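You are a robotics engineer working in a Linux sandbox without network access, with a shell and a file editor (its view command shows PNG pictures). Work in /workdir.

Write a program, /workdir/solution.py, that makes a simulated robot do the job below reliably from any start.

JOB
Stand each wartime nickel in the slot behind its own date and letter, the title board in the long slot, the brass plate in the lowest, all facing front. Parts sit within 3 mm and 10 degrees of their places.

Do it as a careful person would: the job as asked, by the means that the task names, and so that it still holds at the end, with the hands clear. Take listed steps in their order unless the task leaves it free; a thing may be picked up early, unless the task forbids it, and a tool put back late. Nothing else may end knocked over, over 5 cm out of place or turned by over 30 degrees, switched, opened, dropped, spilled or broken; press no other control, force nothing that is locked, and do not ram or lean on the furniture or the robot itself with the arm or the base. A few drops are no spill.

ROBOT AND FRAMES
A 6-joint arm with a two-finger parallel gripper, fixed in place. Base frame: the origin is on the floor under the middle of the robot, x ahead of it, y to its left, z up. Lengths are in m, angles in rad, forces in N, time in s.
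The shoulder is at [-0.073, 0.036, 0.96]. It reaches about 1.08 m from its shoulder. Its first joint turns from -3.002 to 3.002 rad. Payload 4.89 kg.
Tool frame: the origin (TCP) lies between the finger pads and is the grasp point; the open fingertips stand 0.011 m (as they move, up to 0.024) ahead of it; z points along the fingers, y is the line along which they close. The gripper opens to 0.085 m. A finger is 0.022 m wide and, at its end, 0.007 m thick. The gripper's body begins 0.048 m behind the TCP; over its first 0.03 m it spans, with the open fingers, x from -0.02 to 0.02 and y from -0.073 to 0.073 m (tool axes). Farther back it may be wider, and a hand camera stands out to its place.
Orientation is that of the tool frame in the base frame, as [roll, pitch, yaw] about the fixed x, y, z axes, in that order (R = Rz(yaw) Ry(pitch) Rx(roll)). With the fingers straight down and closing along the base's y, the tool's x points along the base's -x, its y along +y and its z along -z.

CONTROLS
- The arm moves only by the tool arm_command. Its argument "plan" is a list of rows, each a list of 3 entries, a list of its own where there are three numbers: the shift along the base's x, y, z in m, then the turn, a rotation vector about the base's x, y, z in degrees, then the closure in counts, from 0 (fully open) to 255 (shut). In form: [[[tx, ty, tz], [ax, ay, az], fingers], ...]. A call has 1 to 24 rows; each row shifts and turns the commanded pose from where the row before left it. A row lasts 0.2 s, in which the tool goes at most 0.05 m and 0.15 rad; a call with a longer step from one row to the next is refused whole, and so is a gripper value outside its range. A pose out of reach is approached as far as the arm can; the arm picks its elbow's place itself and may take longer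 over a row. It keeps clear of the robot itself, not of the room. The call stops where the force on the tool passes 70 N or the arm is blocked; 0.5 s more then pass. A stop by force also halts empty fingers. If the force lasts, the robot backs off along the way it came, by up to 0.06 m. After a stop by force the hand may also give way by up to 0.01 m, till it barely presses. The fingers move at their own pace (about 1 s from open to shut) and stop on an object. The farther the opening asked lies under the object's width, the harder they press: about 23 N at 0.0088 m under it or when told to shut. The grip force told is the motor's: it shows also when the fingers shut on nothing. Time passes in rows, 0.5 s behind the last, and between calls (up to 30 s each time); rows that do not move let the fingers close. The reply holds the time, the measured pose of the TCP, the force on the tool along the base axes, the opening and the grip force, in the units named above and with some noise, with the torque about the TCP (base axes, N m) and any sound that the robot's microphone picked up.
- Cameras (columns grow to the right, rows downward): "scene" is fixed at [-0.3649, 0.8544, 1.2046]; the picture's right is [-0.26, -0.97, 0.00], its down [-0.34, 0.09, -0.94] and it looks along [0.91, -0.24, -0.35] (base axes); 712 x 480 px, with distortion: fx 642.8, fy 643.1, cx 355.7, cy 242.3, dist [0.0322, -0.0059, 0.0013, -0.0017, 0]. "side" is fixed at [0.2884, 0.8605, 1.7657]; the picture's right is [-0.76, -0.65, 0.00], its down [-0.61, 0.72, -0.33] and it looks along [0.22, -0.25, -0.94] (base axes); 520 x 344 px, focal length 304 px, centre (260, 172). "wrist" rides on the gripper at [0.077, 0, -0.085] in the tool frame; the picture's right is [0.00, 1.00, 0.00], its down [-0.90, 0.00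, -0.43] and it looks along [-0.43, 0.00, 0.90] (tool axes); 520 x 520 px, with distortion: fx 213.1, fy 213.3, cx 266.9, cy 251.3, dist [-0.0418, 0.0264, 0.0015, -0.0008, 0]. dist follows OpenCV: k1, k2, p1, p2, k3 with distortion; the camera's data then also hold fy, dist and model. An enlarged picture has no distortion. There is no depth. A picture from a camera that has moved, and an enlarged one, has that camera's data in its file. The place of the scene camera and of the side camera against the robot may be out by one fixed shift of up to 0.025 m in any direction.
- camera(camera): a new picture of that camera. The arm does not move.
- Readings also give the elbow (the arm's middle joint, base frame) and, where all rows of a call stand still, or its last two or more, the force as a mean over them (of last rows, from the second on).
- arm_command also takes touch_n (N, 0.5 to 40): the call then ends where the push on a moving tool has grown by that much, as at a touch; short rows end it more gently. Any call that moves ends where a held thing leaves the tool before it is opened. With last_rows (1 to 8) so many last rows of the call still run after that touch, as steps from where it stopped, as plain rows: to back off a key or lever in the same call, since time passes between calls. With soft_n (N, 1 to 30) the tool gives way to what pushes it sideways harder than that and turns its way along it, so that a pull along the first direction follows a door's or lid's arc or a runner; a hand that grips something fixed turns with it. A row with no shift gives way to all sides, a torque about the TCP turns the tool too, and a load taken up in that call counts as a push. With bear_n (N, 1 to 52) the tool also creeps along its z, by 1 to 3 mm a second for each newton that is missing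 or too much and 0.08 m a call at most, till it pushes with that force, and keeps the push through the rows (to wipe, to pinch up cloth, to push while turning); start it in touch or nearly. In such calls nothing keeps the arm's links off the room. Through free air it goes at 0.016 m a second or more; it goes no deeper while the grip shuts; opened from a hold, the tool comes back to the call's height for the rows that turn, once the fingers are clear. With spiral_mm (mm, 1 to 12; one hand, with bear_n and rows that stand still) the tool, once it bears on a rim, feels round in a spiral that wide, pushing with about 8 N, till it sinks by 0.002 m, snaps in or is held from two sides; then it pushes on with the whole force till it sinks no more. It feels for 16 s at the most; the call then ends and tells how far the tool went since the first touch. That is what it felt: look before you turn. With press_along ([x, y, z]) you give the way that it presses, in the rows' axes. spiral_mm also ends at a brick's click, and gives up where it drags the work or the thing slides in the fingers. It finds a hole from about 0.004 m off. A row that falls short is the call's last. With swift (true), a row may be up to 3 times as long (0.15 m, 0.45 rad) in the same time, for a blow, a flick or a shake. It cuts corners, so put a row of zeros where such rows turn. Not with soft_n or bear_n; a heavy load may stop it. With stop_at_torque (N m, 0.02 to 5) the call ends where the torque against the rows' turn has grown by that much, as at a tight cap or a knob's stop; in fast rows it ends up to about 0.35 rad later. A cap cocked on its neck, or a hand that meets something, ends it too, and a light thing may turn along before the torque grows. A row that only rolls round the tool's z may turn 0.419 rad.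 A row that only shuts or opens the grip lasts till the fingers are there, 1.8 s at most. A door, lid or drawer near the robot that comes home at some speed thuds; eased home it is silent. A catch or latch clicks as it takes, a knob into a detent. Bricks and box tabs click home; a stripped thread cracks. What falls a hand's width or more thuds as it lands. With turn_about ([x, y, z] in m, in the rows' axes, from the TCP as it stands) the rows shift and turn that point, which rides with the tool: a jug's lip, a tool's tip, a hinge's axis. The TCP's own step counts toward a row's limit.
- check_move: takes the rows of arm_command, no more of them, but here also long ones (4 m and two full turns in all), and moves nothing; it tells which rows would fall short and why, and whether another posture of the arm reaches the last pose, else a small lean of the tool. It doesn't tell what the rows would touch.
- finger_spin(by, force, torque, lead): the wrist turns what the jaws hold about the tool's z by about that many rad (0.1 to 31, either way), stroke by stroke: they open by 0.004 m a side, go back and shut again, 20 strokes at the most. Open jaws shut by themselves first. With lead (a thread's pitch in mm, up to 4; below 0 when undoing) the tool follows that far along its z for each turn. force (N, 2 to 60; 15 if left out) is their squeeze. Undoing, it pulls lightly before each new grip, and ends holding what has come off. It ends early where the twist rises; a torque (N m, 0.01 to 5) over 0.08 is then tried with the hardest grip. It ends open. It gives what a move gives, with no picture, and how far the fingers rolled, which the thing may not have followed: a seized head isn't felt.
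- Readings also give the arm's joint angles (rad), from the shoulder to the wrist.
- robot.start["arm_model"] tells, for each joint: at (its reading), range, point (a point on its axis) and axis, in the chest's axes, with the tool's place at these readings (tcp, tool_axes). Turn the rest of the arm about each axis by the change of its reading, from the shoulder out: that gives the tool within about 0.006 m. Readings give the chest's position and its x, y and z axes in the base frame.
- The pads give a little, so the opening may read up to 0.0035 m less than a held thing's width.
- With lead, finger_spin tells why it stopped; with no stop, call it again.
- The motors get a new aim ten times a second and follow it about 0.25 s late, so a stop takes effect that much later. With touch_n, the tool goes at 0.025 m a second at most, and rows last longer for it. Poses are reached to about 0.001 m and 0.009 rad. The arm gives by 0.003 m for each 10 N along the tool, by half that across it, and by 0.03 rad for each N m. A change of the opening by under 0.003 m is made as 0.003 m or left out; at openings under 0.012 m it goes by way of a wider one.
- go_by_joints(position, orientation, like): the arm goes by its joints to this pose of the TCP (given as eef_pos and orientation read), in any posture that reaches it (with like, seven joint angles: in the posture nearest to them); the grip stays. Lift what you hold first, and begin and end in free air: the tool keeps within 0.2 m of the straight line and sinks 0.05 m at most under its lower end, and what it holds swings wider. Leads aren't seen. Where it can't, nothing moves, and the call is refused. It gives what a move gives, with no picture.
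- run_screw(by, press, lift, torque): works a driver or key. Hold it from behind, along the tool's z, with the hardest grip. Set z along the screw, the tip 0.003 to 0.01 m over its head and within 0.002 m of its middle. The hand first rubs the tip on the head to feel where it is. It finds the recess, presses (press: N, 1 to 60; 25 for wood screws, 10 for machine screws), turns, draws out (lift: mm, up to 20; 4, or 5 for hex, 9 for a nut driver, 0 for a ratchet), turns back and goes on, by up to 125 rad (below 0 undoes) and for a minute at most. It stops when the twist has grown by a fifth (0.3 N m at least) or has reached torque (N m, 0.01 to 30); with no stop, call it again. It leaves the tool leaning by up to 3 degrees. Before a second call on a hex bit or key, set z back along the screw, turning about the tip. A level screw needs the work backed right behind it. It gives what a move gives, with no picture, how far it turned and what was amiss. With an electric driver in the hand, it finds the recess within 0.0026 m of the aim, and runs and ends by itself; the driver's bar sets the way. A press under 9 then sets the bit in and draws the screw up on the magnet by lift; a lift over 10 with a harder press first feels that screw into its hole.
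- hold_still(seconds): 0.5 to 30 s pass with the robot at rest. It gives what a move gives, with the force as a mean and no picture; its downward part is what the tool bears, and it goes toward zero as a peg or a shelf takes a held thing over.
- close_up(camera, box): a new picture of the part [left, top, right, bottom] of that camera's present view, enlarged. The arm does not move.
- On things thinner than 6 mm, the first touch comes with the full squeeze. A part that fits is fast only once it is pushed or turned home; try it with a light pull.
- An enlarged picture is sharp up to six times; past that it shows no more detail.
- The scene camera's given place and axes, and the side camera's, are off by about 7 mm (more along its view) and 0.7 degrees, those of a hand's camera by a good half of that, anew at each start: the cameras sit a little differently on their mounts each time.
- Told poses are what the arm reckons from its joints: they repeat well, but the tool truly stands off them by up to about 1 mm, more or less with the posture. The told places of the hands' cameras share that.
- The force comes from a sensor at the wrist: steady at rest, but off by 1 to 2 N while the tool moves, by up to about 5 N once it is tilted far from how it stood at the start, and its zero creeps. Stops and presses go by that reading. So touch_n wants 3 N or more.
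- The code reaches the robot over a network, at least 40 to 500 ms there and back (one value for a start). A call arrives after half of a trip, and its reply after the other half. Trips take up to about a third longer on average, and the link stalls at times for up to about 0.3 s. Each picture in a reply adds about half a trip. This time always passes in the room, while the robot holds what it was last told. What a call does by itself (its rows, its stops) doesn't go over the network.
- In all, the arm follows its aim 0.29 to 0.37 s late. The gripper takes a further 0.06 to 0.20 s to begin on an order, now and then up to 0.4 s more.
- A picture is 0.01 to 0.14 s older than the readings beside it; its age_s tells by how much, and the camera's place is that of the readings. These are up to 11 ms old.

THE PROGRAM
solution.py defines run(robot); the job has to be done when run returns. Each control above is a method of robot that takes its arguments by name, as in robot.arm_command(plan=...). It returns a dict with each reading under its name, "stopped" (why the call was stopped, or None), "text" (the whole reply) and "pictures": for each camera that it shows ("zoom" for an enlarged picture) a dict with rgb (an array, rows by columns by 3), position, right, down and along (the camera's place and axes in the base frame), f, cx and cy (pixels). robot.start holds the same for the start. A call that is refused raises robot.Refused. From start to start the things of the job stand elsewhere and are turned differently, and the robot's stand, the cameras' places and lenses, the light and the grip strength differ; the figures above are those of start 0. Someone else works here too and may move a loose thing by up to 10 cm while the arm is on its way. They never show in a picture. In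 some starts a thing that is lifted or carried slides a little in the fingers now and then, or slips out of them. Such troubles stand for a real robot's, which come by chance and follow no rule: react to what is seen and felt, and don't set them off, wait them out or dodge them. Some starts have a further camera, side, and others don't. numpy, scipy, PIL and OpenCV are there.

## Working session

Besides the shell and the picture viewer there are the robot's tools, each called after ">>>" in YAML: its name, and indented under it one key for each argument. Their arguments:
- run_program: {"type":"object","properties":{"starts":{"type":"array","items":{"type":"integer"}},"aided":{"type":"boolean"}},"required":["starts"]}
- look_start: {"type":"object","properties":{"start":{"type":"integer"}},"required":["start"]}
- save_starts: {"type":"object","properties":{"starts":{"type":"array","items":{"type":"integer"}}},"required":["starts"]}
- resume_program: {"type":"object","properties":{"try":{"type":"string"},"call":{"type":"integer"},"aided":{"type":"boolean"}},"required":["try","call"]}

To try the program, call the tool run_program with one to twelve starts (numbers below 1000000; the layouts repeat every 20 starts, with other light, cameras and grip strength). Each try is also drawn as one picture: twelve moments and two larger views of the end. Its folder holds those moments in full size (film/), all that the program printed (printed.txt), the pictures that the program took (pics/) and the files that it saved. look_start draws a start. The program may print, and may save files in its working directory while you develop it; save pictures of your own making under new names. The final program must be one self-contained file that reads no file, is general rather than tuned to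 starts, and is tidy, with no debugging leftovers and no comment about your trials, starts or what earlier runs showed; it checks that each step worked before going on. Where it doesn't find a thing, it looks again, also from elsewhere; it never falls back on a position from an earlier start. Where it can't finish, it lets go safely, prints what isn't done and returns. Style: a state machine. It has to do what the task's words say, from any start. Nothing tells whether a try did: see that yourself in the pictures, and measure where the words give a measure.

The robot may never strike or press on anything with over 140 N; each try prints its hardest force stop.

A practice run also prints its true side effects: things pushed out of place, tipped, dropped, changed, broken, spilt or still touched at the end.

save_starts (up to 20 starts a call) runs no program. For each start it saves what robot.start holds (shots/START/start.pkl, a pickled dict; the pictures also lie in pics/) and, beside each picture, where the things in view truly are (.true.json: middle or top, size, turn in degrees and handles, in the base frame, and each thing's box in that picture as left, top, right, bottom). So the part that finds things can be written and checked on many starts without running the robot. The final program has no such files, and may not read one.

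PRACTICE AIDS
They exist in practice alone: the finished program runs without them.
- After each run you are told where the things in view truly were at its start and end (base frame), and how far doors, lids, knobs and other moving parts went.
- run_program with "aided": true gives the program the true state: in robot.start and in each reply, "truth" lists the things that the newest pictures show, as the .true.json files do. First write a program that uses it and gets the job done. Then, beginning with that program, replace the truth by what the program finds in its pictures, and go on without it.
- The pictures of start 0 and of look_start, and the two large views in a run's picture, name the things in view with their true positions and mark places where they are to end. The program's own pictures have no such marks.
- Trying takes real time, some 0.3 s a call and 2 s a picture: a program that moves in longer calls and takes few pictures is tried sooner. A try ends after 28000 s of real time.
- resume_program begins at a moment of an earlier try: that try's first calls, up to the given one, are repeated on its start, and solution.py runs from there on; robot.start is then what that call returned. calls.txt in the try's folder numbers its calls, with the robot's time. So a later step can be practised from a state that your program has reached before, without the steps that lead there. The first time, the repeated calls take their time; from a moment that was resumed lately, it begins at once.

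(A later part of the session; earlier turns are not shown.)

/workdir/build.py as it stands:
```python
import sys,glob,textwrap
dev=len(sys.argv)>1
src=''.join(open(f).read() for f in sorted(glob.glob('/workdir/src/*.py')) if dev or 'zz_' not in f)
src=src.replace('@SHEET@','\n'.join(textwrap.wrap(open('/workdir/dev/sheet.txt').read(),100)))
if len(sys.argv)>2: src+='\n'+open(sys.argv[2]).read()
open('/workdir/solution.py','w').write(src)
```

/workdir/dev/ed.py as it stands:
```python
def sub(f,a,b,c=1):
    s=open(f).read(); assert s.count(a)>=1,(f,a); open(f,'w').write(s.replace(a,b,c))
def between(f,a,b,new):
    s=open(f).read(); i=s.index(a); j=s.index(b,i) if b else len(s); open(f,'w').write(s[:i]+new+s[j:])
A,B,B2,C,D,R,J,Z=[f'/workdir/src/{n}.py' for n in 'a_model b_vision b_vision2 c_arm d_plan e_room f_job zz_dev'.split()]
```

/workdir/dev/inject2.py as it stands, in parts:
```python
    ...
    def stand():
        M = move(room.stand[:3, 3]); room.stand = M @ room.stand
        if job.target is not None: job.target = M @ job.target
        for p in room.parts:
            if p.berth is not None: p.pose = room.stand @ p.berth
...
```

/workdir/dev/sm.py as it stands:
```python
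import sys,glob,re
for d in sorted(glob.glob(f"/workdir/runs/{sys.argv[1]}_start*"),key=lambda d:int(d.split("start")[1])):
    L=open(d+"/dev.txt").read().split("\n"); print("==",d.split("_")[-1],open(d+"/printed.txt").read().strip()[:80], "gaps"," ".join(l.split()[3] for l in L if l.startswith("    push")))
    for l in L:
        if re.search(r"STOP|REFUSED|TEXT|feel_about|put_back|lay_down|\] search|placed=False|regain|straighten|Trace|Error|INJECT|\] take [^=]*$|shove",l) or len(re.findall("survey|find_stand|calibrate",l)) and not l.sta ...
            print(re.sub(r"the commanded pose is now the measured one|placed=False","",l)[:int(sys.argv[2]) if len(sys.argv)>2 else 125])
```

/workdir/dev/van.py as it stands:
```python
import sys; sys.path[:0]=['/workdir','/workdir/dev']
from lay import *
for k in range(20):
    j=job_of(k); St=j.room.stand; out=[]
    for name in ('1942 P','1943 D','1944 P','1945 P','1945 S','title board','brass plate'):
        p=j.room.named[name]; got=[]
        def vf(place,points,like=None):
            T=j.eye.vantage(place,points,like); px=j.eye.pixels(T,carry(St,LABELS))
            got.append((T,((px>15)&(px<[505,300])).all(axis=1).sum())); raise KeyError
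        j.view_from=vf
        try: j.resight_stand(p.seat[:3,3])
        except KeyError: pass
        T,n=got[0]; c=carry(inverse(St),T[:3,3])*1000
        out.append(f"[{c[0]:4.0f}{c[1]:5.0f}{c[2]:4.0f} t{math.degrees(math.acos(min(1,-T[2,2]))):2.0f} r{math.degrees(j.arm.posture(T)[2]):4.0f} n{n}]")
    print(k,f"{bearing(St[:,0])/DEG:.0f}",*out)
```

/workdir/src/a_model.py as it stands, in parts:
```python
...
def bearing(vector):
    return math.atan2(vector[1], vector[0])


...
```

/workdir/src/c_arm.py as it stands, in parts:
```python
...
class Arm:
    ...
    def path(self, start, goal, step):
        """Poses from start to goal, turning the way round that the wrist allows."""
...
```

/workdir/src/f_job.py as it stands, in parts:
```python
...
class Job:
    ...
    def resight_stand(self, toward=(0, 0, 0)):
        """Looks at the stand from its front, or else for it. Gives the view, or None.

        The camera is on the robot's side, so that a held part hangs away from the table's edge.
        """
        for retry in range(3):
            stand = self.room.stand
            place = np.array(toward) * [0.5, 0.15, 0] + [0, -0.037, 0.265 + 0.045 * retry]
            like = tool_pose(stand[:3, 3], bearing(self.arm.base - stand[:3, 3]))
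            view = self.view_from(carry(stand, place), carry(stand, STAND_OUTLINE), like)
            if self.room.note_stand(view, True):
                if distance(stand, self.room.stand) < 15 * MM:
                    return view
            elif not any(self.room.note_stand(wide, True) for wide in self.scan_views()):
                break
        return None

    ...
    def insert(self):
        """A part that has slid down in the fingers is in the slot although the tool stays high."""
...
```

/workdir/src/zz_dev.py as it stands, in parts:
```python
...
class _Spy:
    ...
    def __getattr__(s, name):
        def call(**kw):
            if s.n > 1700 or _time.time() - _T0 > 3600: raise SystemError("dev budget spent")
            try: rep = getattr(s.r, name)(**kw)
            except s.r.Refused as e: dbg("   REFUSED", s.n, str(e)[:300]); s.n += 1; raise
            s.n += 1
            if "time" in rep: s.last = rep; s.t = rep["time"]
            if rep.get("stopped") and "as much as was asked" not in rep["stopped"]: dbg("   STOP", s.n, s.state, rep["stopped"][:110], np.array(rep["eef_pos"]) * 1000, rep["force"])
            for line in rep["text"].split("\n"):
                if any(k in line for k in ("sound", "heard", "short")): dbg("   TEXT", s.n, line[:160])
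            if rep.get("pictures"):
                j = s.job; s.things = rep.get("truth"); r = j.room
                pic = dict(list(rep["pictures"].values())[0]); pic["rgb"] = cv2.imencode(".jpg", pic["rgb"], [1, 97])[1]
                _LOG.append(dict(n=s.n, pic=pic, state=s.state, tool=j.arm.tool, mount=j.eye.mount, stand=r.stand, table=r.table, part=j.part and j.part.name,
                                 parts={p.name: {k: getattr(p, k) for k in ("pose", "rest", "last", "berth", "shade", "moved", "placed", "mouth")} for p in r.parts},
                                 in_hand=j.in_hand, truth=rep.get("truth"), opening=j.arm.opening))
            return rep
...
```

```bash
cd /workdir && cat > /tmp/e.py <<'EOF'
import sys; sys.path.insert(0,'dev')
from ed import *
sub(J,'''        The camera is on the robot's side, so that a held part hangs away from the table's edge.
''','''        A held part then hangs low over the top step, whence a fall would do the least harm.
''')
sub(J,'''bearing(self.arm.base - stand[:3, 3]))
            view''','''bearing(-stand[:, 1]))
            view''')
EOF
python3 /tmp/e.py; python3 build.py dev; OMP_NUM_THREADS=1 python3 dev/van.py | cut -c1-130 | sed -n '1,15p'; python3 build.py dev dev/inject5.py; sed -i 's/s.n > 1700/s.n > 2500/' src/zz_dev.py;  python3 build.py dev dev/inject5.py
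```

```text
0 -49 [ -47   33 180 t 0 r   8 n11] [  47   33 180 t 0 r   2 n11] [ -16   40 180 t 0 r   6 n11] [ -32   48 180 t 0 r   7 n11] [  3
1 -50 [ -47   33 180 t 0 r   5 n11] [  47   33 180 t 0 r  -2 n11] [ -16   40 180 t 0 r   2 n11] [ -31   48 180 t 0 r   4 n11] [  3
2 -42 [ -47   33 180 t 0 r  -1 n11] [  47   33 180 t 0 r  -8 n11] [ -16   40 180 t 0 r  -3 n11] [ -31   48 180 t 0 r  -2 n11] [  3
3 -147 [  -5   40 180 t 0 r  95 n11] [  47   33 180 t 0 r  92 n11] [  -5   41 180 t 0 r  95 n11] [  -7   51 180 t 0 r  94 n11] [  
4 -52 [ -47   33 180 t 0 r  10 n11] [  45   33 180 t 0 r   2 n11] [ -16   40 180 t 0 r   8 n11] [ -32   48 180 t 0 r   9 n11] [  3
5 -46 [ -47   33 180 t 0 r   6 n11] [  47   33 180 t 0 r  -1 n11] [ -16   40 180 t 0 r   4 n11] [ -32   48 180 t 0 r   5 n11] [  3
6 -155 [ -13   47 180 t 0 r 103 n11] [  47   33 180 t 0 r 105 n11] [ -12   42 180 t 0 r 103 n11] [ -16   54 180 t 0 r 103 n11] [  
7 -42 [ -47   33 180 t 0 r   0 n11] [  47   33 180 t 0 r  -7 n11] [ -16   40 180 t 0 r  -2 n11] [ -31   48 180 t 0 r  -1 n11] [  3
8 -41 [ -47   33 180 t 0 r  -7 n11] [  47   33 180 t 0 r -14 n11] [ -16   40 180 t 0 r  -9 n11] [ -32   48 180 t 0 r  -8 n11] [  3
9 -44 [ -47   33 180 t 0 r  -2 n11] [  47   33 180 t 0 r -10 n11] [ -16   40 180 t 0 r  -4 n11] [ -32   48 180 t 0 r  -3 n11] [  3
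10 117 [ -47   33 180 t 0 r-168 n11] [  47   33 180 t 0 r-161 n11] [ -16   40 180 t 0 r-165 n11] [ -31   48 180 t 0 r-166 n11] [  
11 61 [ -47   33 180 t 0 r-106 n11] [  47   33 180 t 0 r-104 n11] [ -16   40 180 t 0 r-104 n11] [ -32   48 180 t 0 r-104 n11] [  3
12 -51 [ -47   33 180 t 0 r  11 n11] [  46   33 180 t 0 r   3 n11] [ -16   40 180 t 0 r   8 n11] [ -32   48 180 t 0 r   9 n11] [  
13 -151 [ -47   33 180 t 0 r  97 n11] [  46   33 180 t 0 r  97 n11] [ -16   40 180 t 0 r  96 n11] [ -31   48 180 t 0 r  95 n11] [ 
14 -126 [ -47   33 180 t 0 r  71 n11] [  47   33 180 t 0 r  68 n11] [ -16   40 180 t 0 r  69 n11] [ -32   48 180 t 0 r  69 n11] [ 
```

>>> run_program:
  starts: [434,442,443,444,445,446,447,448,449,450,451,452]
  aided: true

```text
start 434: the program ran to its end; ended at 1103 s after 504 calls; force stops 0; side effects: none; picture: runs/033_start434/film.png
truly, at the start (base frame, m): stepped coin stand middle [0.554, 0.525, 0.795], turned -126.0 degrees; wartime nickel holder middle [0.698, 0.35, 0.793], turned -45.0 degrees; wartime nickel holder middle [0.293, 0.701, 0.793], turned -46.0 degrees; wartime nickel holder middle [0.708, 0.247, 0.793], turned -45.0 degrees; wartime nickel holder middle [0.284, 0.805, 0.793], turned -46.0 degrees; wartime nickel holder middle [0.396, 0.691, 0.793], turned -46.0 degrees; wartime nickel holder middle [0.754, 0.294, 0.793], turned -45.0 degrees; wartime nickel holder middle [0.237, 0.759, 0.793], turned -46.0 degrees; wartime nickel holder middle [0.651, 0.303, 0.793], turned -45.0 degrees; wartime nickel holder middle [0.765, 0.191, 0.793], turned -45.0 degrees; wartime nickel holder middle [0.349, 0.644, 0.793], turned -46.0 degrees; wartime nickel holder middle [0.34, 0.748, 0.793],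 turned -46.0 degrees; title board middle [0.804, 0.344, 0.81], turned -45.0 degrees; brass plate middle [0.39, 0.797, 0.782], turned -46.0 degrees; first nickel board middle [0.342, 0.749, 0.768], turned -46.0 degrees
truly, at the end (base frame, m): stepped coin stand middle [0.554, 0.525, 0.795], turned -126.0 degrees; wartime nickel holder middle [0.572, 0.628, 0.807], turned -126.0 degrees; wartime nickel holder middle [0.535, 0.577, 0.807], turned -126.0 degrees; wartime nickel holder middle [0.497, 0.526, 0.806], turned -126.0 degrees; wartime nickel holder middle [0.461, 0.475, 0.806], turned -125.0 degrees; wartime nickel holder middle [0.61, 0.6, 0.827], turned -126.0 degrees; wartime nickel holder middle [0.573, 0.549, 0.827], turned -125.0 degrees; wartime nickel holder middle [0.537, 0.498, 0.826], turned -126.0 degrees; wartime nickel holder middle [0.5, 0.447, 0.826], turned -126.0 degrees; wartime nickel holder middle [0.631, 0.546, 0.847], turned -126.0 degrees; wartime nickel holder middle [0.594, 0.496, 0.846], turned -125.0 degrees; wartime nickel holder middle [0.557, 0.444, 0.846], turned -126.0 degrees; title board middle [0.623, 0.475, 0.855], turned -126.0 degrees; brass plate middle [0.482, 0.576, 0.78], turned -126.0 degrees; first nickel board middle [0.338, 0.746, 0.768], turned -45.0 degrees; nickel middle [0.623, 0.854, 0.763], turned 30.0 degrees
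truly, parts that move: scale power button slides from 0 (shut) to 2 (open) mm: -0 at the start, -0 to -0 on the way, -0 at the end
All parts stand in their slots.

start 442: the program ran to its end; ended at 1879 s after 860 calls; force stops 0; side effects: none; picture: runs/033_start442/film.png
truly, at the start (base frame, m): stepped coin stand middle [0.535, 0.632, 0.795], turned -42.0 degrees; wartime nickel holder middle [0.722, 0.465, 0.793], turned -37.0 degrees; wartime nickel holder middle [0.31, 0.8, 0.793], turned -39.0 degrees; wartime nickel holder middle [0.746, 0.364, 0.793], turned -37.0 degrees; wartime nickel holder middle [0.29, 0.902, 0.793], turned -39.0 degrees; wartime nickel holder middle [0.414, 0.8, 0.793], turned -39.0 degrees; wartime nickel holder middle [0.786, 0.417, 0.793], turned -37.0 degrees; wartime nickel holder middle [0.249, 0.851, 0.793], turned -39.0 degrees; wartime nickel holder middle [0.682, 0.412, 0.793], turned -37.0 degrees; wartime nickel holder middle [0.81, 0.316, 0.793], turned -37.0 degrees; wartime nickel holder middle [0.372, 0.749, 0.793], turned -39.0 degrees; wartime nickel holder middle [0.352, 0.851, 0.793], turned -39.0 degrees; title board middle [0.828, 0.473, 0.81], turned -37.0 degrees; brass plate middle [0.397, 0.905, 0.782], turned -39.0 degrees
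truly, at the end (base frame, m): stepped coin stand middle [0.535, 0.632, 0.795], turned -42.0 degrees; wartime nickel holder middle [0.433, 0.661, 0.806], turned -42.0 degrees; wartime nickel holder middle [0.48, 0.62, 0.806], turned -42.0 degrees; wartime nickel holder middle [0.527, 0.577, 0.806], turned -42.0 degrees; wartime nickel holder middle [0.574, 0.535, 0.806], turned -42.0 degrees; wartime nickel holder middle [0.465, 0.697, 0.826], turned -42.0 degrees; wartime nickel holder middle [0.512, 0.655, 0.826], turned -42.0 degrees; wartime nickel holder middle [0.559, 0.613, 0.826], turned -42.0 degrees; wartime nickel holder middle [0.606, 0.57, 0.826], turned -42.0 degrees; wartime nickel holder middle [0.521, 0.711, 0.846], turned -42.0 degrees; wartime nickel holder middle [0.568, 0.669, 0.846], turned -42.0 degrees; wartime nickel holder middle [0.615, 0.627, 0.846], turned -42.0 degrees; title board middle [0.592, 0.696, 0.854], turned -42.0 degrees; brass plate middle [0.475, 0.567, 0.78], turned -42.0 degrees; first nickel board middle [0.353, 0.852, 0.768], turned -39.0 degrees; second nickel board middle [0.787, 0.418, 0.774], turned -37.0 degrees
truly, parts that move: scale tare button slides from 0 (shut) to 2 (open) mm: -0 at the start, -0 to -0 on the way, -0 at the end
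All parts stand in their slots.

start 443: the program ran to its end; ended at 2909 s after 1322 calls; force stops 0; side effects: none; picture: runs/033_start443/film.png
truly, at the start (base frame, m): stepped coin stand middle [0.679, 0.639, 0.796], turned -147.0 degrees; wartime nickel holder middle [0.759, 0.451, 0.793], turned -47.0 degrees; wartime nickel holder middle [0.307, 0.785, 0.793], turned -48.0 degrees; wartime nickel holder middle [0.765, 0.348, 0.793], turned -47.0 degrees; wartime nickel holder middle [0.303, 0.889, 0.793], turned -48.0 degrees; wartime nickel holder middle [0.41, 0.77, 0.793], turned -48.0 degrees; wartime nickel holder middle [0.813, 0.393, 0.793], turned -47.0 degrees; wartime nickel holder middle [0.254, 0.845, 0.793], turned -48.0 degrees; wartime nickel holder middle [0.71, 0.407, 0.793], turned -47.0 degrees; wartime nickel holder middle [0.819, 0.289, 0.793], turned -47.0 degrees; wartime nickel holder middle [0.361, 0.726, 0.793], turned -48.0 degrees; wartime nickel holder middle [0.356, 0.829, 0.793], turned -48.0 degrees; title board middle [0.865, 0.44, 0.81], turned -47.0 degrees; brass plate middle [0.408, 0.876, 0.782], turned -48.0 degrees
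truly, at the end (base frame, m): stepped coin stand middle [0.679, 0.639, 0.796], turned -147.0 degrees; wartime nickel holder middle [0.732, 0.729, 0.808], turned -147.0 degrees; wartime nickel holder middle [0.679, 0.696, 0.808], turned -147.0 degrees; wartime nickel holder middle [0.627, 0.66, 0.807], turned -147.0 degrees; wartime nickel holder middle [0.574, 0.626, 0.806], turned -146.0 degrees; wartime nickel holder middle [0.758, 0.689, 0.828], turned -146.0 degrees; wartime nickel holder middle [0.692, 0.672, 0.816], turned -147.0 degrees; wartime nickel holder middle [0.652, 0.622, 0.827], turned -147.0 degrees; wartime nickel holder middle [0.713, 0.643, 0.828], turned -147.0 degrees; wartime nickel holder middle [0.758, 0.632, 0.848], turned -147.0 degrees; wartime nickel holder middle [0.705, 0.597, 0.847], turned -147.0 degrees; wartime nickel holder middle [0.652, 0.563, 0.847], turned -147.0 degrees; title board middle [0.725, 0.567, 0.856], turned -147.0 degrees; brass plate middle [0.63, 0.713, 0.781], turned -147.0 degrees; first nickel board middle [0.358, 0.831, 0.768], turned -48.0 degrees; nickel middle [0.696, 0.928, 0.763], turned 33.0 degrees
Not done: 1944 P, 1944 S

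start 444: the program ran to its end; ended at 2538 s after 1187 calls; force stops 0; side effects: wnp on the floor; picture: runs/033_start444/film.png
truly, at the start (base frame, m): stepped coin stand middle [0.487, 0.62, 0.795], turned -52.0 degrees; wartime nickel holder middle [0.654, 0.463, 0.793], turned -42.0 degrees; wartime nickel holder middle [0.238, 0.825, 0.793], turned -51.0 degrees; wartime nickel holder middle [0.669, 0.36, 0.793], turned -42.0 degrees; wartime nickel holder middle [0.239, 0.929, 0.793], turned -51.0 degrees; wartime nickel holder middle [0.339, 0.804, 0.793], turned -51.0 degrees; wartime nickel holder middle [0.713, 0.409, 0.793], turned -42.0 degrees; wartime nickel holder middle [0.187, 0.887, 0.793], turned -51.0 degrees; wartime nickel holder middle [0.61, 0.414, 0.793], turned -42.0 degrees; wartime nickel holder middle [0.729, 0.307, 0.793], turned -42.0 degrees; wartime nickel holder middle [0.288, 0.763, 0.793], turned -51.0 degrees; wartime nickel holder middle [0.289, 0.867, 0.793], turned -51.0 degrees; title board middle [0.76, 0.461, 0.81], turned -42.0 degrees; brass plate middle [0.343, 0.911, 0.782], turned -51.0 degrees
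truly, at the end (base frame, m): stepped coin stand middle [0.487, 0.62, 0.795], turned -52.0 degrees; wartime nickel holder middle [0.392, 0.666, 0.806], turned -52.0 degrees; wartime nickel holder middle [0.432, 0.617, 0.806], turned -52.0 degrees; wartime nickel holder middle [0.28, 0.669, 0.003], turned 73.0 degrees; wartime nickel holder middle [0.509, 0.517, 0.806], turned -52.0 degrees; wartime nickel holder middle [0.43, 0.695, 0.826], turned -52.0 degrees; wartime nickel holder middle [0.469, 0.646, 0.826], turned -52.0 degrees; wartime nickel holder middle [0.508, 0.596, 0.826], turned -52.0 degrees; wartime nickel holder middle [0.546, 0.547, 0.826], turned -52.0 degrees; wartime nickel holder middle [0.487, 0.7, 0.846], turned -52.0 degrees; wartime nickel holder middle [0.526, 0.651, 0.846], turned -52.0 degrees; wartime nickel holder middle [0.565, 0.601, 0.846], turned -52.0 degrees; title board middle [0.554, 0.673, 0.854], turned -52.0 degrees; brass plate middle [0.418, 0.566, 0.78], turned -52.0 degrees; first nickel board middle [0.289, 0.867, 0.768], turned -51.0 degrees; second nickel board middle [0.712, 0.408, 0.774], turned -42.0 degrees
Not done: 1943 P

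start 445: the program ran to its end; ended at 2626 s after 1158 calls; force stops 0; side effects: wnp on the floor; picture: runs/033_start445/film.png
truly, at the start (base frame, m): stepped coin stand middle [0.441, 0.602, 0.795], turned -46.0 degrees; wartime nickel holder middle [0.639, 0.436, 0.793], turned -56.0 degrees; wartime nickel holder middle [0.216, 0.763, 0.793], turned -44.0 degrees; wartime nickel holder middle [0.63, 0.332, 0.793], turned -56.0 degrees; wartime nickel holder middle [0.205, 0.867, 0.793], turned -44.0 degrees; wartime nickel holder middle [0.319, 0.755, 0.793], turned -44.0 degrees; wartime nickel holder middle [0.684, 0.37, 0.793], turned -56.0 degrees; wartime nickel holder middle [0.159, 0.819, 0.793], turned -44.0 degrees; wartime nickel holder middle [0.584, 0.398, 0.793], turned -56.0 degrees; wartime nickel holder middle [0.675, 0.266, 0.793], turned -56.0 degrees; wartime nickel holder middle [0.273, 0.707, 0.793], turned -44.0 degrees; wartime nickel holder middle [0.262, 0.811, 0.793], turned -44.0 degrees; title board middle [0.742, 0.409, 0.81], turned -56.0 degrees; brass plate middle [0.311, 0.861, 0.782], turned -44.0 degrees; first nickel board middle [0.263, 0.812, 0.768], turned -44.0 degrees
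truly, at the end (base frame, m): stepped coin stand middle [0.441, 0.601, 0.795], turned -46.0 degrees; wartime nickel holder middle [0.342, 0.638, 0.806], turned -46.0 degrees; wartime nickel holder middle [0.386, 0.593, 0.806], turned -46.0 degrees; wartime nickel holder middle [0.429, 0.547, 0.806], turned -46.0 degrees; wartime nickel holder middle [0.473, 0.501, 0.806], turned -46.0 degrees; wartime nickel holder middle [0.377, 0.671, 0.826], turned -46.0 degrees; wartime nickel holder middle [0.084, 0.349, 0.003], turned -66.0 degrees; wartime nickel holder middle [0.464, 0.58, 0.826], turned -46.0 degrees; wartime nickel holder middle [0.507, 0.534, 0.826], turned -46.0 degrees; wartime nickel holder middle [0.433, 0.681, 0.846], turned -46.0 degrees; wartime nickel holder middle [0.477, 0.636, 0.846], turned -47.0 degrees; wartime nickel holder middle [0.52, 0.59, 0.846], turned -46.0 degrees; title board middle [0.503, 0.661, 0.854], turned -46.0 degrees; brass plate middle [0.377, 0.54, 0.78], turned -46.0 degrees; first nickel board middle [0.263, 0.812, 0.768], turned -44.0 degrees; second nickel board middle [0.686, 0.371, 0.774], turned -56.0 degrees
truly, parts that move: scale tare button slides from 0 (shut) to 2 (open) mm: -0 at the start, -0 to -0 on the way, -0 at the end
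Not done: 1944 P

start 446: the program ran to its end; ended at 1731 s after 745 calls; force stops 0; side effects: none; picture: runs/033_start446/film.png
truly, at the start (base frame, m): stepped coin stand middle [0.635, 0.683, 0.796], turned -155.0 degrees; wartime nickel holder middle [0.751, 0.46, 0.793], turned -56.0 degrees; wartime nickel holder middle [0.274, 0.791, 0.793], turned -47.0 degrees; wartime nickel holder middle [0.741, 0.357, 0.793], turned -56.0 degrees; wartime nickel holder middle [0.268, 0.894, 0.793], turned -47.0 degrees; wartime nickel holder middle [0.377, 0.777, 0.793], turned -47.0 degrees; wartime nickel holder middle [0.796, 0.393, 0.793], turned -56.0 degrees; wartime nickel holder middle [0.22, 0.849, 0.793], turned -47.0 degrees; wartime nickel holder middle [0.697, 0.423, 0.793], turned -56.0 degrees; wartime nickel holder middle [0.786, 0.29, 0.793], turned -56.0 degrees; wartime nickel holder middle [0.328, 0.732, 0.793], turned -47.0 degrees; wartime nickel holder middle [0.322, 0.836, 0.793], turned -47.0 degrees; title board middle [0.854, 0.432, 0.81], turned -56.0 degrees; brass plate middle [0.374, 0.883, 0.782], turned -47.0 degrees
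truly, at the end (base frame, m): stepped coin stand middle [0.635, 0.683, 0.796], turned -155.0 degrees; wartime nickel holder middle [0.701, 0.764, 0.808], turned -155.0 degrees; wartime nickel holder middle [0.644, 0.737, 0.807], turned -155.0 degrees; wartime nickel holder middle [0.587, 0.71, 0.807], turned -155.0 degrees; wartime nickel holder middle [0.53, 0.684, 0.806], turned -154.0 degrees; wartime nickel holder middle [0.721, 0.721, 0.828], turned -155.0 degrees; wartime nickel holder middle [0.664, 0.694, 0.827], turned -155.0 degrees; wartime nickel holder middle [0.607, 0.667, 0.827], turned -155.0 degrees; wartime nickel holder middle [0.55, 0.64, 0.826], turned -155.0 degrees; wartime nickel holder middle [0.713, 0.664, 0.848], turned -155.0 degrees; wartime nickel holder middle [0.656, 0.637, 0.847], turned -155.0 degrees; wartime nickel holder middle [0.599, 0.61, 0.847], turned -155.0 degrees; title board middle [0.671, 0.604, 0.856], turned -155.0 degrees; brass plate middle [0.598, 0.762, 0.781], turned -155.0 degrees; first nickel board middle [0.324, 0.837, 0.768], turned -47.0 degrees; nickel middle [0.679, 0.945, 0.763], turned 40.0 degrees
truly, parts that move: scale tare button slides from 0 (shut) to 2 (open) mm: -0 at the start, -0 to -0 on the way, -0 at the end
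All parts stand in their slots.

start 447: the program ran to its end; ended at 2987 s after 1211 calls; force stops 0; side effects: none; picture: runs/033_start447/film.png
truly, at the start (base frame, m): stepped coin stand middle [0.478, 0.596, 0.795], turned -42.0 degrees; wartime nickel holder middle [0.614, 0.413, 0.793], turned -41.0 degrees; wartime nickel holder middle [0.213, 0.764, 0.793], turned -46.0 degrees; wartime nickel holder middle [0.632, 0.311, 0.793], turned -41.0 degrees; wartime nickel holder middle [0.204, 0.867, 0.793], turned -46.0 degrees; wartime nickel holder middle [0.316, 0.753, 0.793], turned -46.0 degrees; wartime nickel holder middle [0.675, 0.361, 0.793], turned -41.0 degrees; wartime nickel holder middle [0.157, 0.821, 0.793], turned -46.0 degrees; wartime nickel holder middle [0.571, 0.363, 0.793], turned -41.0 degrees; wartime nickel holder middle [0.693, 0.259, 0.793], turned -41.0 degrees; wartime nickel holder middle [0.269, 0.706, 0.793], turned -46.0 degrees; wartime nickel holder middle [0.26, 0.81, 0.793], turned -46.0 degrees; title board middle [0.721, 0.414, 0.81], turned -41.0 degrees; brass plate middle [0.31, 0.859, 0.782], turned -46.0 degrees
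truly, at the end (base frame, m): stepped coin stand middle [0.478, 0.596, 0.795], turned -42.0 degrees; wartime nickel holder middle [-0.133, 0.137, 0.049], turned -34.0 degrees; wartime nickel holder middle [0.423, 0.583, 0.806], turned -42.0 degrees; wartime nickel holder middle [0.471, 0.54, 0.806], turned -42.0 degrees; wartime nickel holder middle [0.517, 0.499, 0.806], turned -42.0 degrees; wartime nickel holder middle [0.408, 0.66, 0.826], turned -42.0 degrees; wartime nickel holder middle [0.455, 0.619, 0.826], turned -42.0 degrees; wartime nickel holder middle [0.502, 0.577, 0.826], turned -42.0 degrees; wartime nickel holder middle [0.549, 0.535, 0.826], turned -42.0 degrees; wartime nickel holder middle [0.464, 0.675, 0.846], turned -42.0 degrees; wartime nickel holder middle [0.511, 0.633, 0.846], turned -42.0 degrees; wartime nickel holder middle [0.558, 0.591, 0.846], turned -41.0 degrees; title board middle [0.534, 0.66, 0.854], turned -42.0 degrees; brass plate middle [0.419, 0.53, 0.78], turned -42.0 degrees; first nickel board middle [0.261, 0.81, 0.768], turned -45.0 degrees; second nickel board middle [0.676, 0.362, 0.774], turned -40.0 degrees
Not done: 1942 P

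start 448: the program ran to its end; ended at 2311 s after 1040 calls; force stops 0; side effects: none; picture: runs/033_start448/film.png
truly, at the start (base frame, m): stepped coin stand middle [0.568, 0.569, 0.795], turned -41.0 degrees; wartime nickel holder middle [0.726, 0.402, 0.793], turned -47.0 degrees; wartime nickel holder middle [0.305, 0.744, 0.793], turned -56.0 degrees; wartime nickel holder middle [0.731, 0.298, 0.793], turned -47.0 degrees; wartime nickel holder middle [0.315, 0.848, 0.793], turned -56.0 degrees; wartime nickel holder middle [0.405, 0.715, 0.793], turned -56.0 degrees; wartime nickel holder middle [0.78, 0.343, 0.793], turned -47.0 degrees; wartime nickel holder middle [0.26, 0.811, 0.793], turned -56.0 degrees; wartime nickel holder middle [0.677, 0.357, 0.793], turned -47.0 degrees; wartime nickel holder middle [0.785, 0.239, 0.793], turned -47.0 degrees; wartime nickel holder middle [0.35, 0.678, 0.793], turned -56.0 degrees; wartime nickel holder middle [0.36, 0.782, 0.793], turned -56.0 degrees; title board middle [0.831, 0.39, 0.81], turned -47.0 degrees; brass plate middle [0.418, 0.821, 0.782], turned -56.0 degrees; second nickel board middle [0.781, 0.344, 0.774], turned -47.0 degrees
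truly, at the end (base frame, m): stepped coin stand middle [0.568, 0.569, 0.795], turned -41.0 degrees; wartime nickel holder middle [0.467, 0.597, 0.806], turned -41.0 degrees; wartime nickel holder middle [0.515, 0.555, 0.806], turned -41.0 degrees; wartime nickel holder middle [0.562, 0.514, 0.806], turned -41.0 degrees; wartime nickel holder middle [0.609, 0.473, 0.806], turned -41.0 degrees; wartime nickel holder middle [0.498, 0.633, 0.826], turned -41.0 degrees; wartime nickel holder middle [0.546, 0.591, 0.826], turned -41.0 degrees; wartime nickel holder middle [0.593, 0.55, 0.826], turned -41.0 degrees; wartime nickel holder middle [0.641, 0.509, 0.826], turned -41.0 degrees; wartime nickel holder middle [0.553, 0.649, 0.846], turned -41.0 degrees; wartime nickel holder middle [0.601, 0.607, 0.846], turned -41.0 degrees; wartime nickel holder middle [0.649, 0.565, 0.846], turned -41.0 degrees; title board middle [0.625, 0.634, 0.854], turned -41.0 degrees; brass plate middle [0.51, 0.503, 0.78], turned -41.0 degrees; second nickel board middle [0.781, 0.344, 0.774], turned -47.0 degrees; first nickel board middle [0.362, 0.783, 0.768], turned -56.0 degrees
truly, parts that move: coin case lid turns from 0 (shut) to 105 (open) degrees: -0 at the start, -0 to -0 on the way, -0 at the end
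All parts stand in their slots.

start 449: the program ran to its end; ended at 3925 s after 1733 calls; force stops 0; side effects: wns on the floor; wns on the floor; picture: runs/033_start449/film.png
truly, at the start (base frame, m): stepped coin stand middle [0.469, 0.517, 0.795], turned -44.0 degrees; wartime nickel holder middle [0.627, 0.371, 0.793], turned -55.0 degrees; wartime nickel holder middle [0.186, 0.734, 0.793], turned -55.0 degrees; wartime nickel holder middle [0.618, 0.268, 0.793], turned -55.0 degrees; wartime nickel holder middle [0.194, 0.838, 0.793], turned -55.0 degrees; wartime nickel holder middle [0.286, 0.707, 0.793], turned -55.0 degrees; wartime nickel holder middle [0.672, 0.305, 0.793], turned -55.0 degrees; wartime nickel holder middle [0.14, 0.8, 0.793], turned -55.0 degrees; wartime nickel holder middle [0.572, 0.334, 0.793], turned -55.0 degrees; wartime nickel holder middle [0.663, 0.202, 0.793], turned -55.0 degrees; wartime nickel holder middle [0.232, 0.669, 0.793], turned -55.0 degrees; wartime nickel holder middle [0.24, 0.772, 0.793], turned -55.0 degrees; title board middle [0.73, 0.345, 0.81], turned -55.0 degrees; brass plate middle [0.297, 0.812, 0.782], turned -55.0 degrees; second nickel board middle [0.674, 0.307, 0.774], turned -55.0 degrees
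truly, at the end (base frame, m): stepped coin stand middle [0.469, 0.517, 0.795], turned -44.0 degrees; wartime nickel holder middle [0.369, 0.549, 0.806], turned -44.0 degrees; wartime nickel holder middle [0.134, 0.252, 0.003], turned 43.0 degrees; wartime nickel holder middle [0.459, 0.462, 0.806], turned -44.0 degrees; wartime nickel holder middle [0.505, 0.419, 0.806], turned -44.0 degrees; wartime nickel holder middle [0.401, 0.584, 0.826], turned -43.0 degrees; wartime nickel holder middle [0.447, 0.541, 0.826], turned -44.0 degrees; wartime nickel holder middle [0.492, 0.497, 0.826], turned -44.0 degrees; wartime nickel holder middle [0.375, -0.221, 0.003], turned -33.0 degrees; wartime nickel holder middle [0.458, 0.597, 0.846], turned -43.0 degrees; wartime nickel holder middle [0.503, 0.554, 0.846], turned -44.0 degrees; wartime nickel holder middle [0.549, 0.51, 0.846], turned -44.0 degrees; title board middle [0.528, 0.579, 0.854], turned -44.0 degrees; brass plate middle [0.408, 0.454, 0.78], turned -44.0 degrees; second nickel board middle [0.674, 0.307, 0.774], turned -55.0 degrees; first nickel board middle [0.242, 0.774, 0.768], turned -55.0 degrees
truly, parts that move: scale tare button slides from 0 (shut) to 2 (open) mm: -0 at the start, -0 to -0 on the way, -0 at the end; coin case lid turns from 0 (shut) to 105 (open) degrees: -0 at the start, -0 to -0 on the way, -0 at the end; scale power button slides from 0 (shut) to 2 (open) mm: -0 at the start, -0 to -0 on the way, -0 at the end
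Not done: 1942 S, 1944 S

start 450: the program ran to its end; ended at 1854 s after 786 calls; force stops 0; side effects: none; picture: runs/033_start450/film.png
truly, at the start (base frame, m): stepped coin stand middle [0.546, 0.618, 0.796], turned 117.0 degrees; wartime nickel holder middle [0.646, 0.391, 0.793], turned -47.0 degrees; wartime nickel holder middle [0.224, 0.748, 0.793], turned -40.0 degrees; wartime nickel holder middle [0.651, 0.287, 0.793], turned -47.0 degrees; wartime nickel holder middle [0.206, 0.85, 0.793], turned -40.0 degrees; wartime nickel holder middle [0.328, 0.747, 0.793], turned -40.0 degrees; wartime nickel holder middle [0.7, 0.332, 0.793], turned -47.0 degrees; wartime nickel holder middle [0.163, 0.8, 0.793], turned -40.0 degrees; wartime nickel holder middle [0.597, 0.346, 0.793], turned -47.0 degrees; wartime nickel holder middle [0.706, 0.228, 0.793], turned -47.0 degrees; wartime nickel holder middle [0.285, 0.696, 0.793], turned -40.0 degrees; wartime nickel holder middle [0.267, 0.798, 0.793], turned -40.0 degrees; title board middle [0.752, 0.379, 0.81], turned -47.0 degrees; brass plate middle [0.312, 0.852, 0.782], turned -40.0 degrees
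truly, at the end (base frame, m): stepped coin stand middle [0.545, 0.618, 0.796], turned 117.0 degrees; wartime nickel holder middle [0.629, 0.554, 0.808], turned 117.0 degrees; wartime nickel holder middle [0.6, 0.61, 0.808], turned 117.0 degrees; wartime nickel holder middle [0.572, 0.666, 0.808], turned 117.0 degrees; wartime nickel holder middle [0.543, 0.722, 0.808], turned 117.0 degrees; wartime nickel holder middle [0.586, 0.532, 0.827], turned 117.0 degrees; wartime nickel holder middle [0.557, 0.588, 0.827], turned 117.0 degrees; wartime nickel holder middle [0.529, 0.644, 0.827], turned 117.0 degrees; wartime nickel holder middle [0.5, 0.701, 0.827], turned 117.0 degrees; wartime nickel holder middle [0.528, 0.539, 0.846], turned 117.0 degrees; wartime nickel holder middle [0.5, 0.595, 0.847], turned 117.0 degrees; wartime nickel holder middle [0.472, 0.651, 0.847], turned 117.0 degrees; title board middle [0.468, 0.578, 0.855], turned 117.0 degrees; brass plate middle [0.624, 0.658, 0.782], turned 117.0 degrees; nickel middle [0.777, 0.707, 0.763], turned -30.0 degrees; nickel middle [0.794, 0.69, 0.763], turned -40.0 degrees
All parts stand in their slots.

start 451: the program ran to its end; ended at 3200 s after 1450 calls; force stops 0; side effects: none; picture: runs/033_start451/film.png
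truly, at the start (base frame, m): stepped coin stand middle [0.529, 0.64, 0.796], turned 61.0 degrees; wartime nickel holder middle [0.662, 0.493, 0.793], turned -47.0 degrees; wartime nickel holder middle [0.247, 0.791, 0.793], turned -43.0 degrees; wartime nickel holder middle [0.669, 0.39, 0.793], turned -47.0 degrees; wartime nickel holder middle [0.232, 0.893, 0.793], turned -43.0 degrees; wartime nickel holder middle [0.35, 0.785, 0.793], turned -43.0 degrees; wartime nickel holder middle [0.717, 0.435, 0.793], turned -47.0 degrees; wartime nickel holder middle [0.188, 0.845, 0.793], turned -43.0 degrees; wartime nickel holder middle [0.614, 0.448, 0.793], turned -47.0 degrees; wartime nickel holder middle [0.724, 0.331, 0.793], turned -47.0 degrees; wartime nickel holder middle [0.306, 0.737, 0.793], turned -43.0 degrees; wartime nickel holder middle [0.291, 0.839, 0.793], turned -43.0 degrees; title board middle [0.768, 0.483, 0.81], turned -47.0 degrees; brass plate middle [0.338, 0.891, 0.782], turned -43.0 degrees; first nickel board middle [0.293, 0.841, 0.768], turned -43.0 degrees
truly, at the end (base frame, m): stepped coin stand middle [0.529, 0.64, 0.796], turned 61.0 degrees; wartime nickel holder middle [0.523, 0.536, 0.808], turned 61.0 degrees; wartime nickel holder middle [0.554, 0.591, 0.808], turned 61.0 degrees; wartime nickel holder middle [0.584, 0.646, 0.808], turned 61.0 degrees; wartime nickel holder middle [0.615, 0.701, 0.808], turned 61.0 degrees; wartime nickel holder middle [0.481, 0.559, 0.827], turned 62.0 degrees; wartime nickel holder middle [0.512, 0.614, 0.827], turned 61.0 degrees; wartime nickel holder middle [0.542, 0.67, 0.827], turned 61.0 degrees; wartime nickel holder middle [0.572, 0.724, 0.827], turned 61.0 degrees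; wartime nickel holder middle [0.454, 0.61, 0.847], turned 61.0 degrees; wartime nickel holder middle [0.485, 0.665, 0.847], turned 61.0 degrees; wartime nickel holder middle [0.515, 0.72, 0.847], turned 61.0 degrees; title board middle [0.453, 0.682, 0.855], turned 61.0 degrees; brass plate middle [0.606, 0.598, 0.783], turned 61.0 degrees; second nickel board middle [0.719, 0.436, 0.774], turned -47.0 degrees; nickel middle [0.835, 0.725, 0.763], turned -45.0 degrees
truly, parts that move: scale tare button slides from 0 (shut) to 2 (open) mm: -0 at the start, -0 to -0 on the way, -0 at the end
All parts stand in their slots.

start 452: the program ran to its end; ended at 2524 s after 1171 calls; force stops 0; side effects: none; picture: runs/033_start452/film.png
truly, at the start (base frame, m): stepped coin stand middle [0.485, 0.644, 0.795], turned -51.0 degrees; wartime nickel holder middle [0.655, 0.451, 0.793], turned -37.0 degrees; wartime nickel holder middle [0.248, 0.801, 0.793], turned -42.0 degrees; wartime nickel holder middle [0.678, 0.35, 0.793], turned -37.0 degrees; wartime nickel holder middle [0.232, 0.904, 0.793], turned -42.0 degrees; wartime nickel holder middle [0.352, 0.797, 0.793], turned -42.0 degrees; wartime nickel holder middle [0.718, 0.403, 0.793], turned -37.0 degrees; wartime nickel holder middle [0.188, 0.854, 0.793], turned -42.0 degrees; wartime nickel holder middle [0.615, 0.398, 0.793], turned -37.0 degrees; wartime nickel holder middle [0.742, 0.302, 0.793], turned -37.0 degrees; wartime nickel holder middle [0.308, 0.748, 0.793], turned -42.0 degrees; wartime nickel holder middle [0.292, 0.85, 0.793], turned -42.0 degrees; title board middle [0.761, 0.458, 0.81], turned -37.0 degrees; brass plate middle [0.339, 0.902, 0.782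], turned -42.0 degrees
truly, at the end (base frame, m): stepped coin stand middle [0.485, 0.644, 0.795], turned -51.0 degrees; wartime nickel holder middle [0.389, 0.687, 0.806], turned -51.0 degrees; wartime nickel holder middle [0.429, 0.639, 0.806], turned -51.0 degrees; wartime nickel holder middle [0.468, 0.59, 0.806], turned -51.0 degrees; wartime nickel holder middle [0.509, 0.541, 0.806], turned -51.0 degrees; wartime nickel holder middle [0.426, 0.718, 0.826], turned -51.0 degrees; wartime nickel holder middle [0.466, 0.669, 0.826], turned -51.0 degrees; wartime nickel holder middle [0.506, 0.62, 0.826], turned -51.0 degrees; wartime nickel holder middle [0.546, 0.571, 0.826], turned -51.0 degrees; wartime nickel holder middle [0.484, 0.724, 0.846], turned -51.0 degrees; wartime nickel holder middle [0.523, 0.675, 0.846], turned -51.0 degrees; wartime nickel holder middle [0.563, 0.626, 0.846], turned -52.0 degrees; title board middle [0.552, 0.697, 0.854], turned -51.0 degrees; brass plate middle [0.416, 0.588, 0.78], turned -51.0 degrees; first nickel board middle [0.291, 0.849, 0.768], turned -42.0 degrees; second nickel board middle [0.718, 0.402, 0.774], turned -37.0 degrees
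truly, parts that move: scale tare button slides from 0 (shut) to 2 (open) mm: -0 at the start, -0 to -0 on the way, -0 at the end
All parts stand in their slots.
```

```bash
cd /workdir; grep -h INJECT runs/033_start*/dev.txt | wc -l; for s in 444 445 447 449; do grep -B1 -A0 "search" runs/033_start$s/dev.txt | grep -v "^--" | grep -c . ; grep -A3 INJECT runs/033_start$s/dev.txt | grep -E "INJECT|search" | cut -c1-100; done | head -60; python3 dev/sm.py 033 200 | cut -c1-200 | awk '/== start443/,/== start444/'
```

```text
48
16
    INJECT drop 1945 D insert [ -0.8  49.7 187.7]
    INJECT drop 1942 S insert [-32.4 -45.3 187.9]
    INJECT drop 1943 P insert [ 22.9  -5.2 187.7]
    INJECT drop 1943 S insert [-67.5  24.8 187.4]
14
    INJECT drop 1945 P insert [-63.5  48.6 186.6]
    INJECT drop 1942 P sight_slot [146.6  29.9 188. ]
    INJECT drop 1944 P insert [-19.4  27.4 187.1]
    INJECT drop 1944 D sight_slot [-260.1  -30.5  187.3]
16
    INJECT drop 1945 S sight_slot [-52.2  39.4 188.2]
    INJECT drop 1942 P insert [-62.5   6.3 187.5]
    INJECT drop 1943 P insert [ 31.1 -44.9 186.6]
    INJECT drop 1944 S sight_slot [106.2 -10.2 187.6]
18
    INJECT drop 1945 P insert [-44.5  50.1 187.5]
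    INJECT drop 1942 S insert [-20.6  14.6 187.7]
    INJECT drop 1943 P sight_slot [ 15.8  33.3 186.8]
    INJECT drop 1944 S insert [ 73.9  18.7 188.3]
== start443 Not done: 1944 P, 1944 S gaps 0.2 -0.9 0.7 0.1 0.7 -1.3 0.6 0.7 0.8 -0.1 0.8 -1.0
   TEXT 53 heard: thud
    INJECT drop 1945 P sight_slot [  9.  110.1 195.4]
    noted 1945 P  seen0 at[632.6 460.2 763.2] up-1.00 err[ 1.   0.3 -2. ] yaw0.3 tilt88/90
[53-87 t192 c9.4] search 1945 P 
[98-106 t250 c0.1] lay_down 1945 P 
    noted 1945 P  seen1 at[841.8 313.7 793.2] up0.01 err[ 1.3 -1.1  0.1] yaw0.0 tilt1/0
[106-114 t262 c2.2] search 1945 P 
   TEXT 235 heard: thud
    INJECT drop 1943 P sight_slot [ 33.   93.5 189.3]
    noted 1943 P  seen4 at[705.6 501.5 763.2] up1.00 err[-1.2 -0.3 -1.1] yaw0.1 tilt86/90
[235-243 t549 c2.7] search 1943 P 
   TEXT 260 heard: thud
    INJECT drop 1943 D sight_slot [ 142.  -292.2  190.9]
    noted 1943 D  seen4 at[378.4 864.9 776.5] up0.98 err[-0.8 -0.2  1.8] yaw0.2 tilt79/81
[260-269 t611 c2.6] search 1943 D 
[281-287 t662 c0.0] lay_down 1943 D 
    noted 1943 D  seen4 at[763.9 349.9 780.6] up1.00 err[-0.6 -0.7 -0.8] yaw0.2 tilt88/90
[287-296 t683 c2.2] search 1943 D 
    noted 1943 P  seen4 at[705.5 501.5 763.9] up1.00 err[-1.1 -0.9 -1.1] yaw0.1 tilt88/90
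[323-332 t771 c2.1] search 1943 P 
    INJECT drop 1944 S sight_slot [  9.3  38.9 190.2]
[425-618 t1412 c48.9] search 1944 S 
[618-795 t1798 c40.1] search 1944 S 
[795-991 t2227 c40.8] search 1944 S 
    noted 1943 P  seen4 at[705.6 501.5 764. ] up1.00 err[-1.2 -1.1 -1.1] yaw0.2 tilt88/90
[991-999 t2239 c1.9] search 1943 P 
[1012-1019 t2289 c0.0] lay_down 1943 P 
    noted 1943 P  seen2 at[733.6 429.  794. ] up0.04 err[-1.6 -0.4  1. ] yaw0.2 tilt2/0
[1019-1027 t2302 c1.2] search 1943 P 
[1098-1104 t2474 c0.0] lay_down brass plate 
    noted brass plate  seen2 at[732.6 430.8 782.4] up-0.03 err[-0.9  1.7  0.4] yaw-0.1 tilt2/0
[1104-1112 t2486 c2.8] search brass plate 
    noted 1944 P  seen1 at[707.8 657.6 820.2] up-0.05 err[-3.2  1.2 -8.1] yaw0.9 tilt4/8
    noted 1944 D  seen1 [ 1.2 -0.4 -6.8] [ 3.  -0.7 -0.3] err[ 0.2  0.4 -6.6] yaw-0.0 tilt3/7
    noted 1945 D  seen1 [0.4 0.2 3.9] [-2.4 -0.2 -0.1] err[-0.3 -3.3  4.2] yaw0.2 tilt3/7
    noted 1945 D  seen1 at[705.9 597.2 849.3] up0.13 err[-0.3 -2.7  1.9] yaw0.3 tilt8/7
    noted 1945 D  seen2 at[706.2 596.9 848.3] up0.15 err[-0.4 -2.2  0.9] yaw0.3 tilt8/7
[1150-1159 t2574 c0.1] straighten 1945 D 
    noted 1944 P  seen1 at[704.7 658.6 826.8] up-0.13 err[-1.5 -1.1 -1.1] yaw0.5 tilt8/8
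    noted 1944 P  seen1 at[703.8 658.4 827. ] up-0.13 err[-0.6 -1.4 -0.9] yaw0.3 tilt7/8
    noted 1944 P  seen1 at[703.7 658.7 827.2] up-0.12 err[-0.6 -1.7 -0.6] yaw0.3 tilt7/8
    noted 1944 D  seen1 [ 0.9 -0.4 -7. ] [ 2.9 -0.8 -0.3] err[ 0.2  0.3 -6.7] yaw0.0 tilt3/7
[1180-1189 t2637 c0.1] straighten 1944 P 
    noted 1944 P  seen4 at[691.2 674.3 817.1] up0.94 err[-0.9 -1.4 -0.6] yaw0.3 tilt70/70
[1205-1213 t2687 c2.5] search 1944 P 
    noted 1944 P  seen4 at[691.1 674.2 816.8] up0.94 err[-0.8 -1.1 -0.6] yaw0.3 tilt70/70
[1213-1221 t2702 c2.6] search 1944 P 
    noted 1944 P  seen4 at[691.1 674.1 817.1] up0.94 err[-0.7 -1.3 -0.4] yaw0.3 tilt70/70
[1221-1230 t2723 c2.5] search 1944 P 
    noted 1944 P  seen4 at[691.  674.3 817.3] up0.94 err[-0.7 -1.5 -0.6] yaw0.4 tilt70/70
[1230-1239 t2744 c2.9] search 1944 P 
    noted 1942 S  seen1 at[678.2 698.5 807. ] up-0.12 err[-0.9 -1.3 -0.8] yaw0.3 tilt7/8
    noted 1942 S  seen1 at[678.  698.7 807.1] up-0.11 err[-0.9 -1.5 -0.7] yaw0.3 tilt6/8
    noted 1944 D  seen1 at[652.2 621.3 820.3] up-0.05 err[ 0.2  0.3 -6.8] yaw0.0 tilt3/7
    noted 1945 P  seen1 [2.  0.1 3.9] [-2.7 -0.8 -0.4] err[ 1.2 -4.3  4.1] yaw-0.2 tilt3/7
    noted 1945 P  seen1 at[758.5 631.6 849.8] up0.14 err[-0.1 -3.2  1.4] yaw-0.2 tilt8/7
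    noted 1945 P  seen2 at[758.9 631.4 849.1] up0.16 err[-0.4 -2.8  0.7] yaw-0.0 tilt9/7
    noted 1945 D  seen1 at[705.9 597.  849.4] up0.13 err[-0.2 -2.6  2.1] yaw0.3 tilt8/7
    noted 1945 D  seen2 at[706.2 596.7 848.4] up0.15 err[-0.2 -2.   1.2] yaw0.3 tilt8/7
[1261-1273 t2812 c0.1] straighten 1942 S 
[1279-1288 t2840 c0.1] straighten 1945 P 
[1294-1302 t2867 c0.1] straighten 1945 D 
    noted 1942 S  seen1 [-2.  -0.8 -6.6] [1.9 2.6 0.5] err[-2.5 -0.6 -6.7] yaw0.8 tilt4/4
    noted 1944 D  seen1 [ 1.2 -0.4 -7.4] [ 2.9 -0.9 -0.2] err[ 0.3  0.6 -7.1] yaw-0.0 tilt3/7
== start444 Not done: 1943 P gaps -0.0 0.1 -0.6 -0.2 -0.4 -0.1 -0.6 -0.5 -0.3 -0.7 0.4 0.0
```

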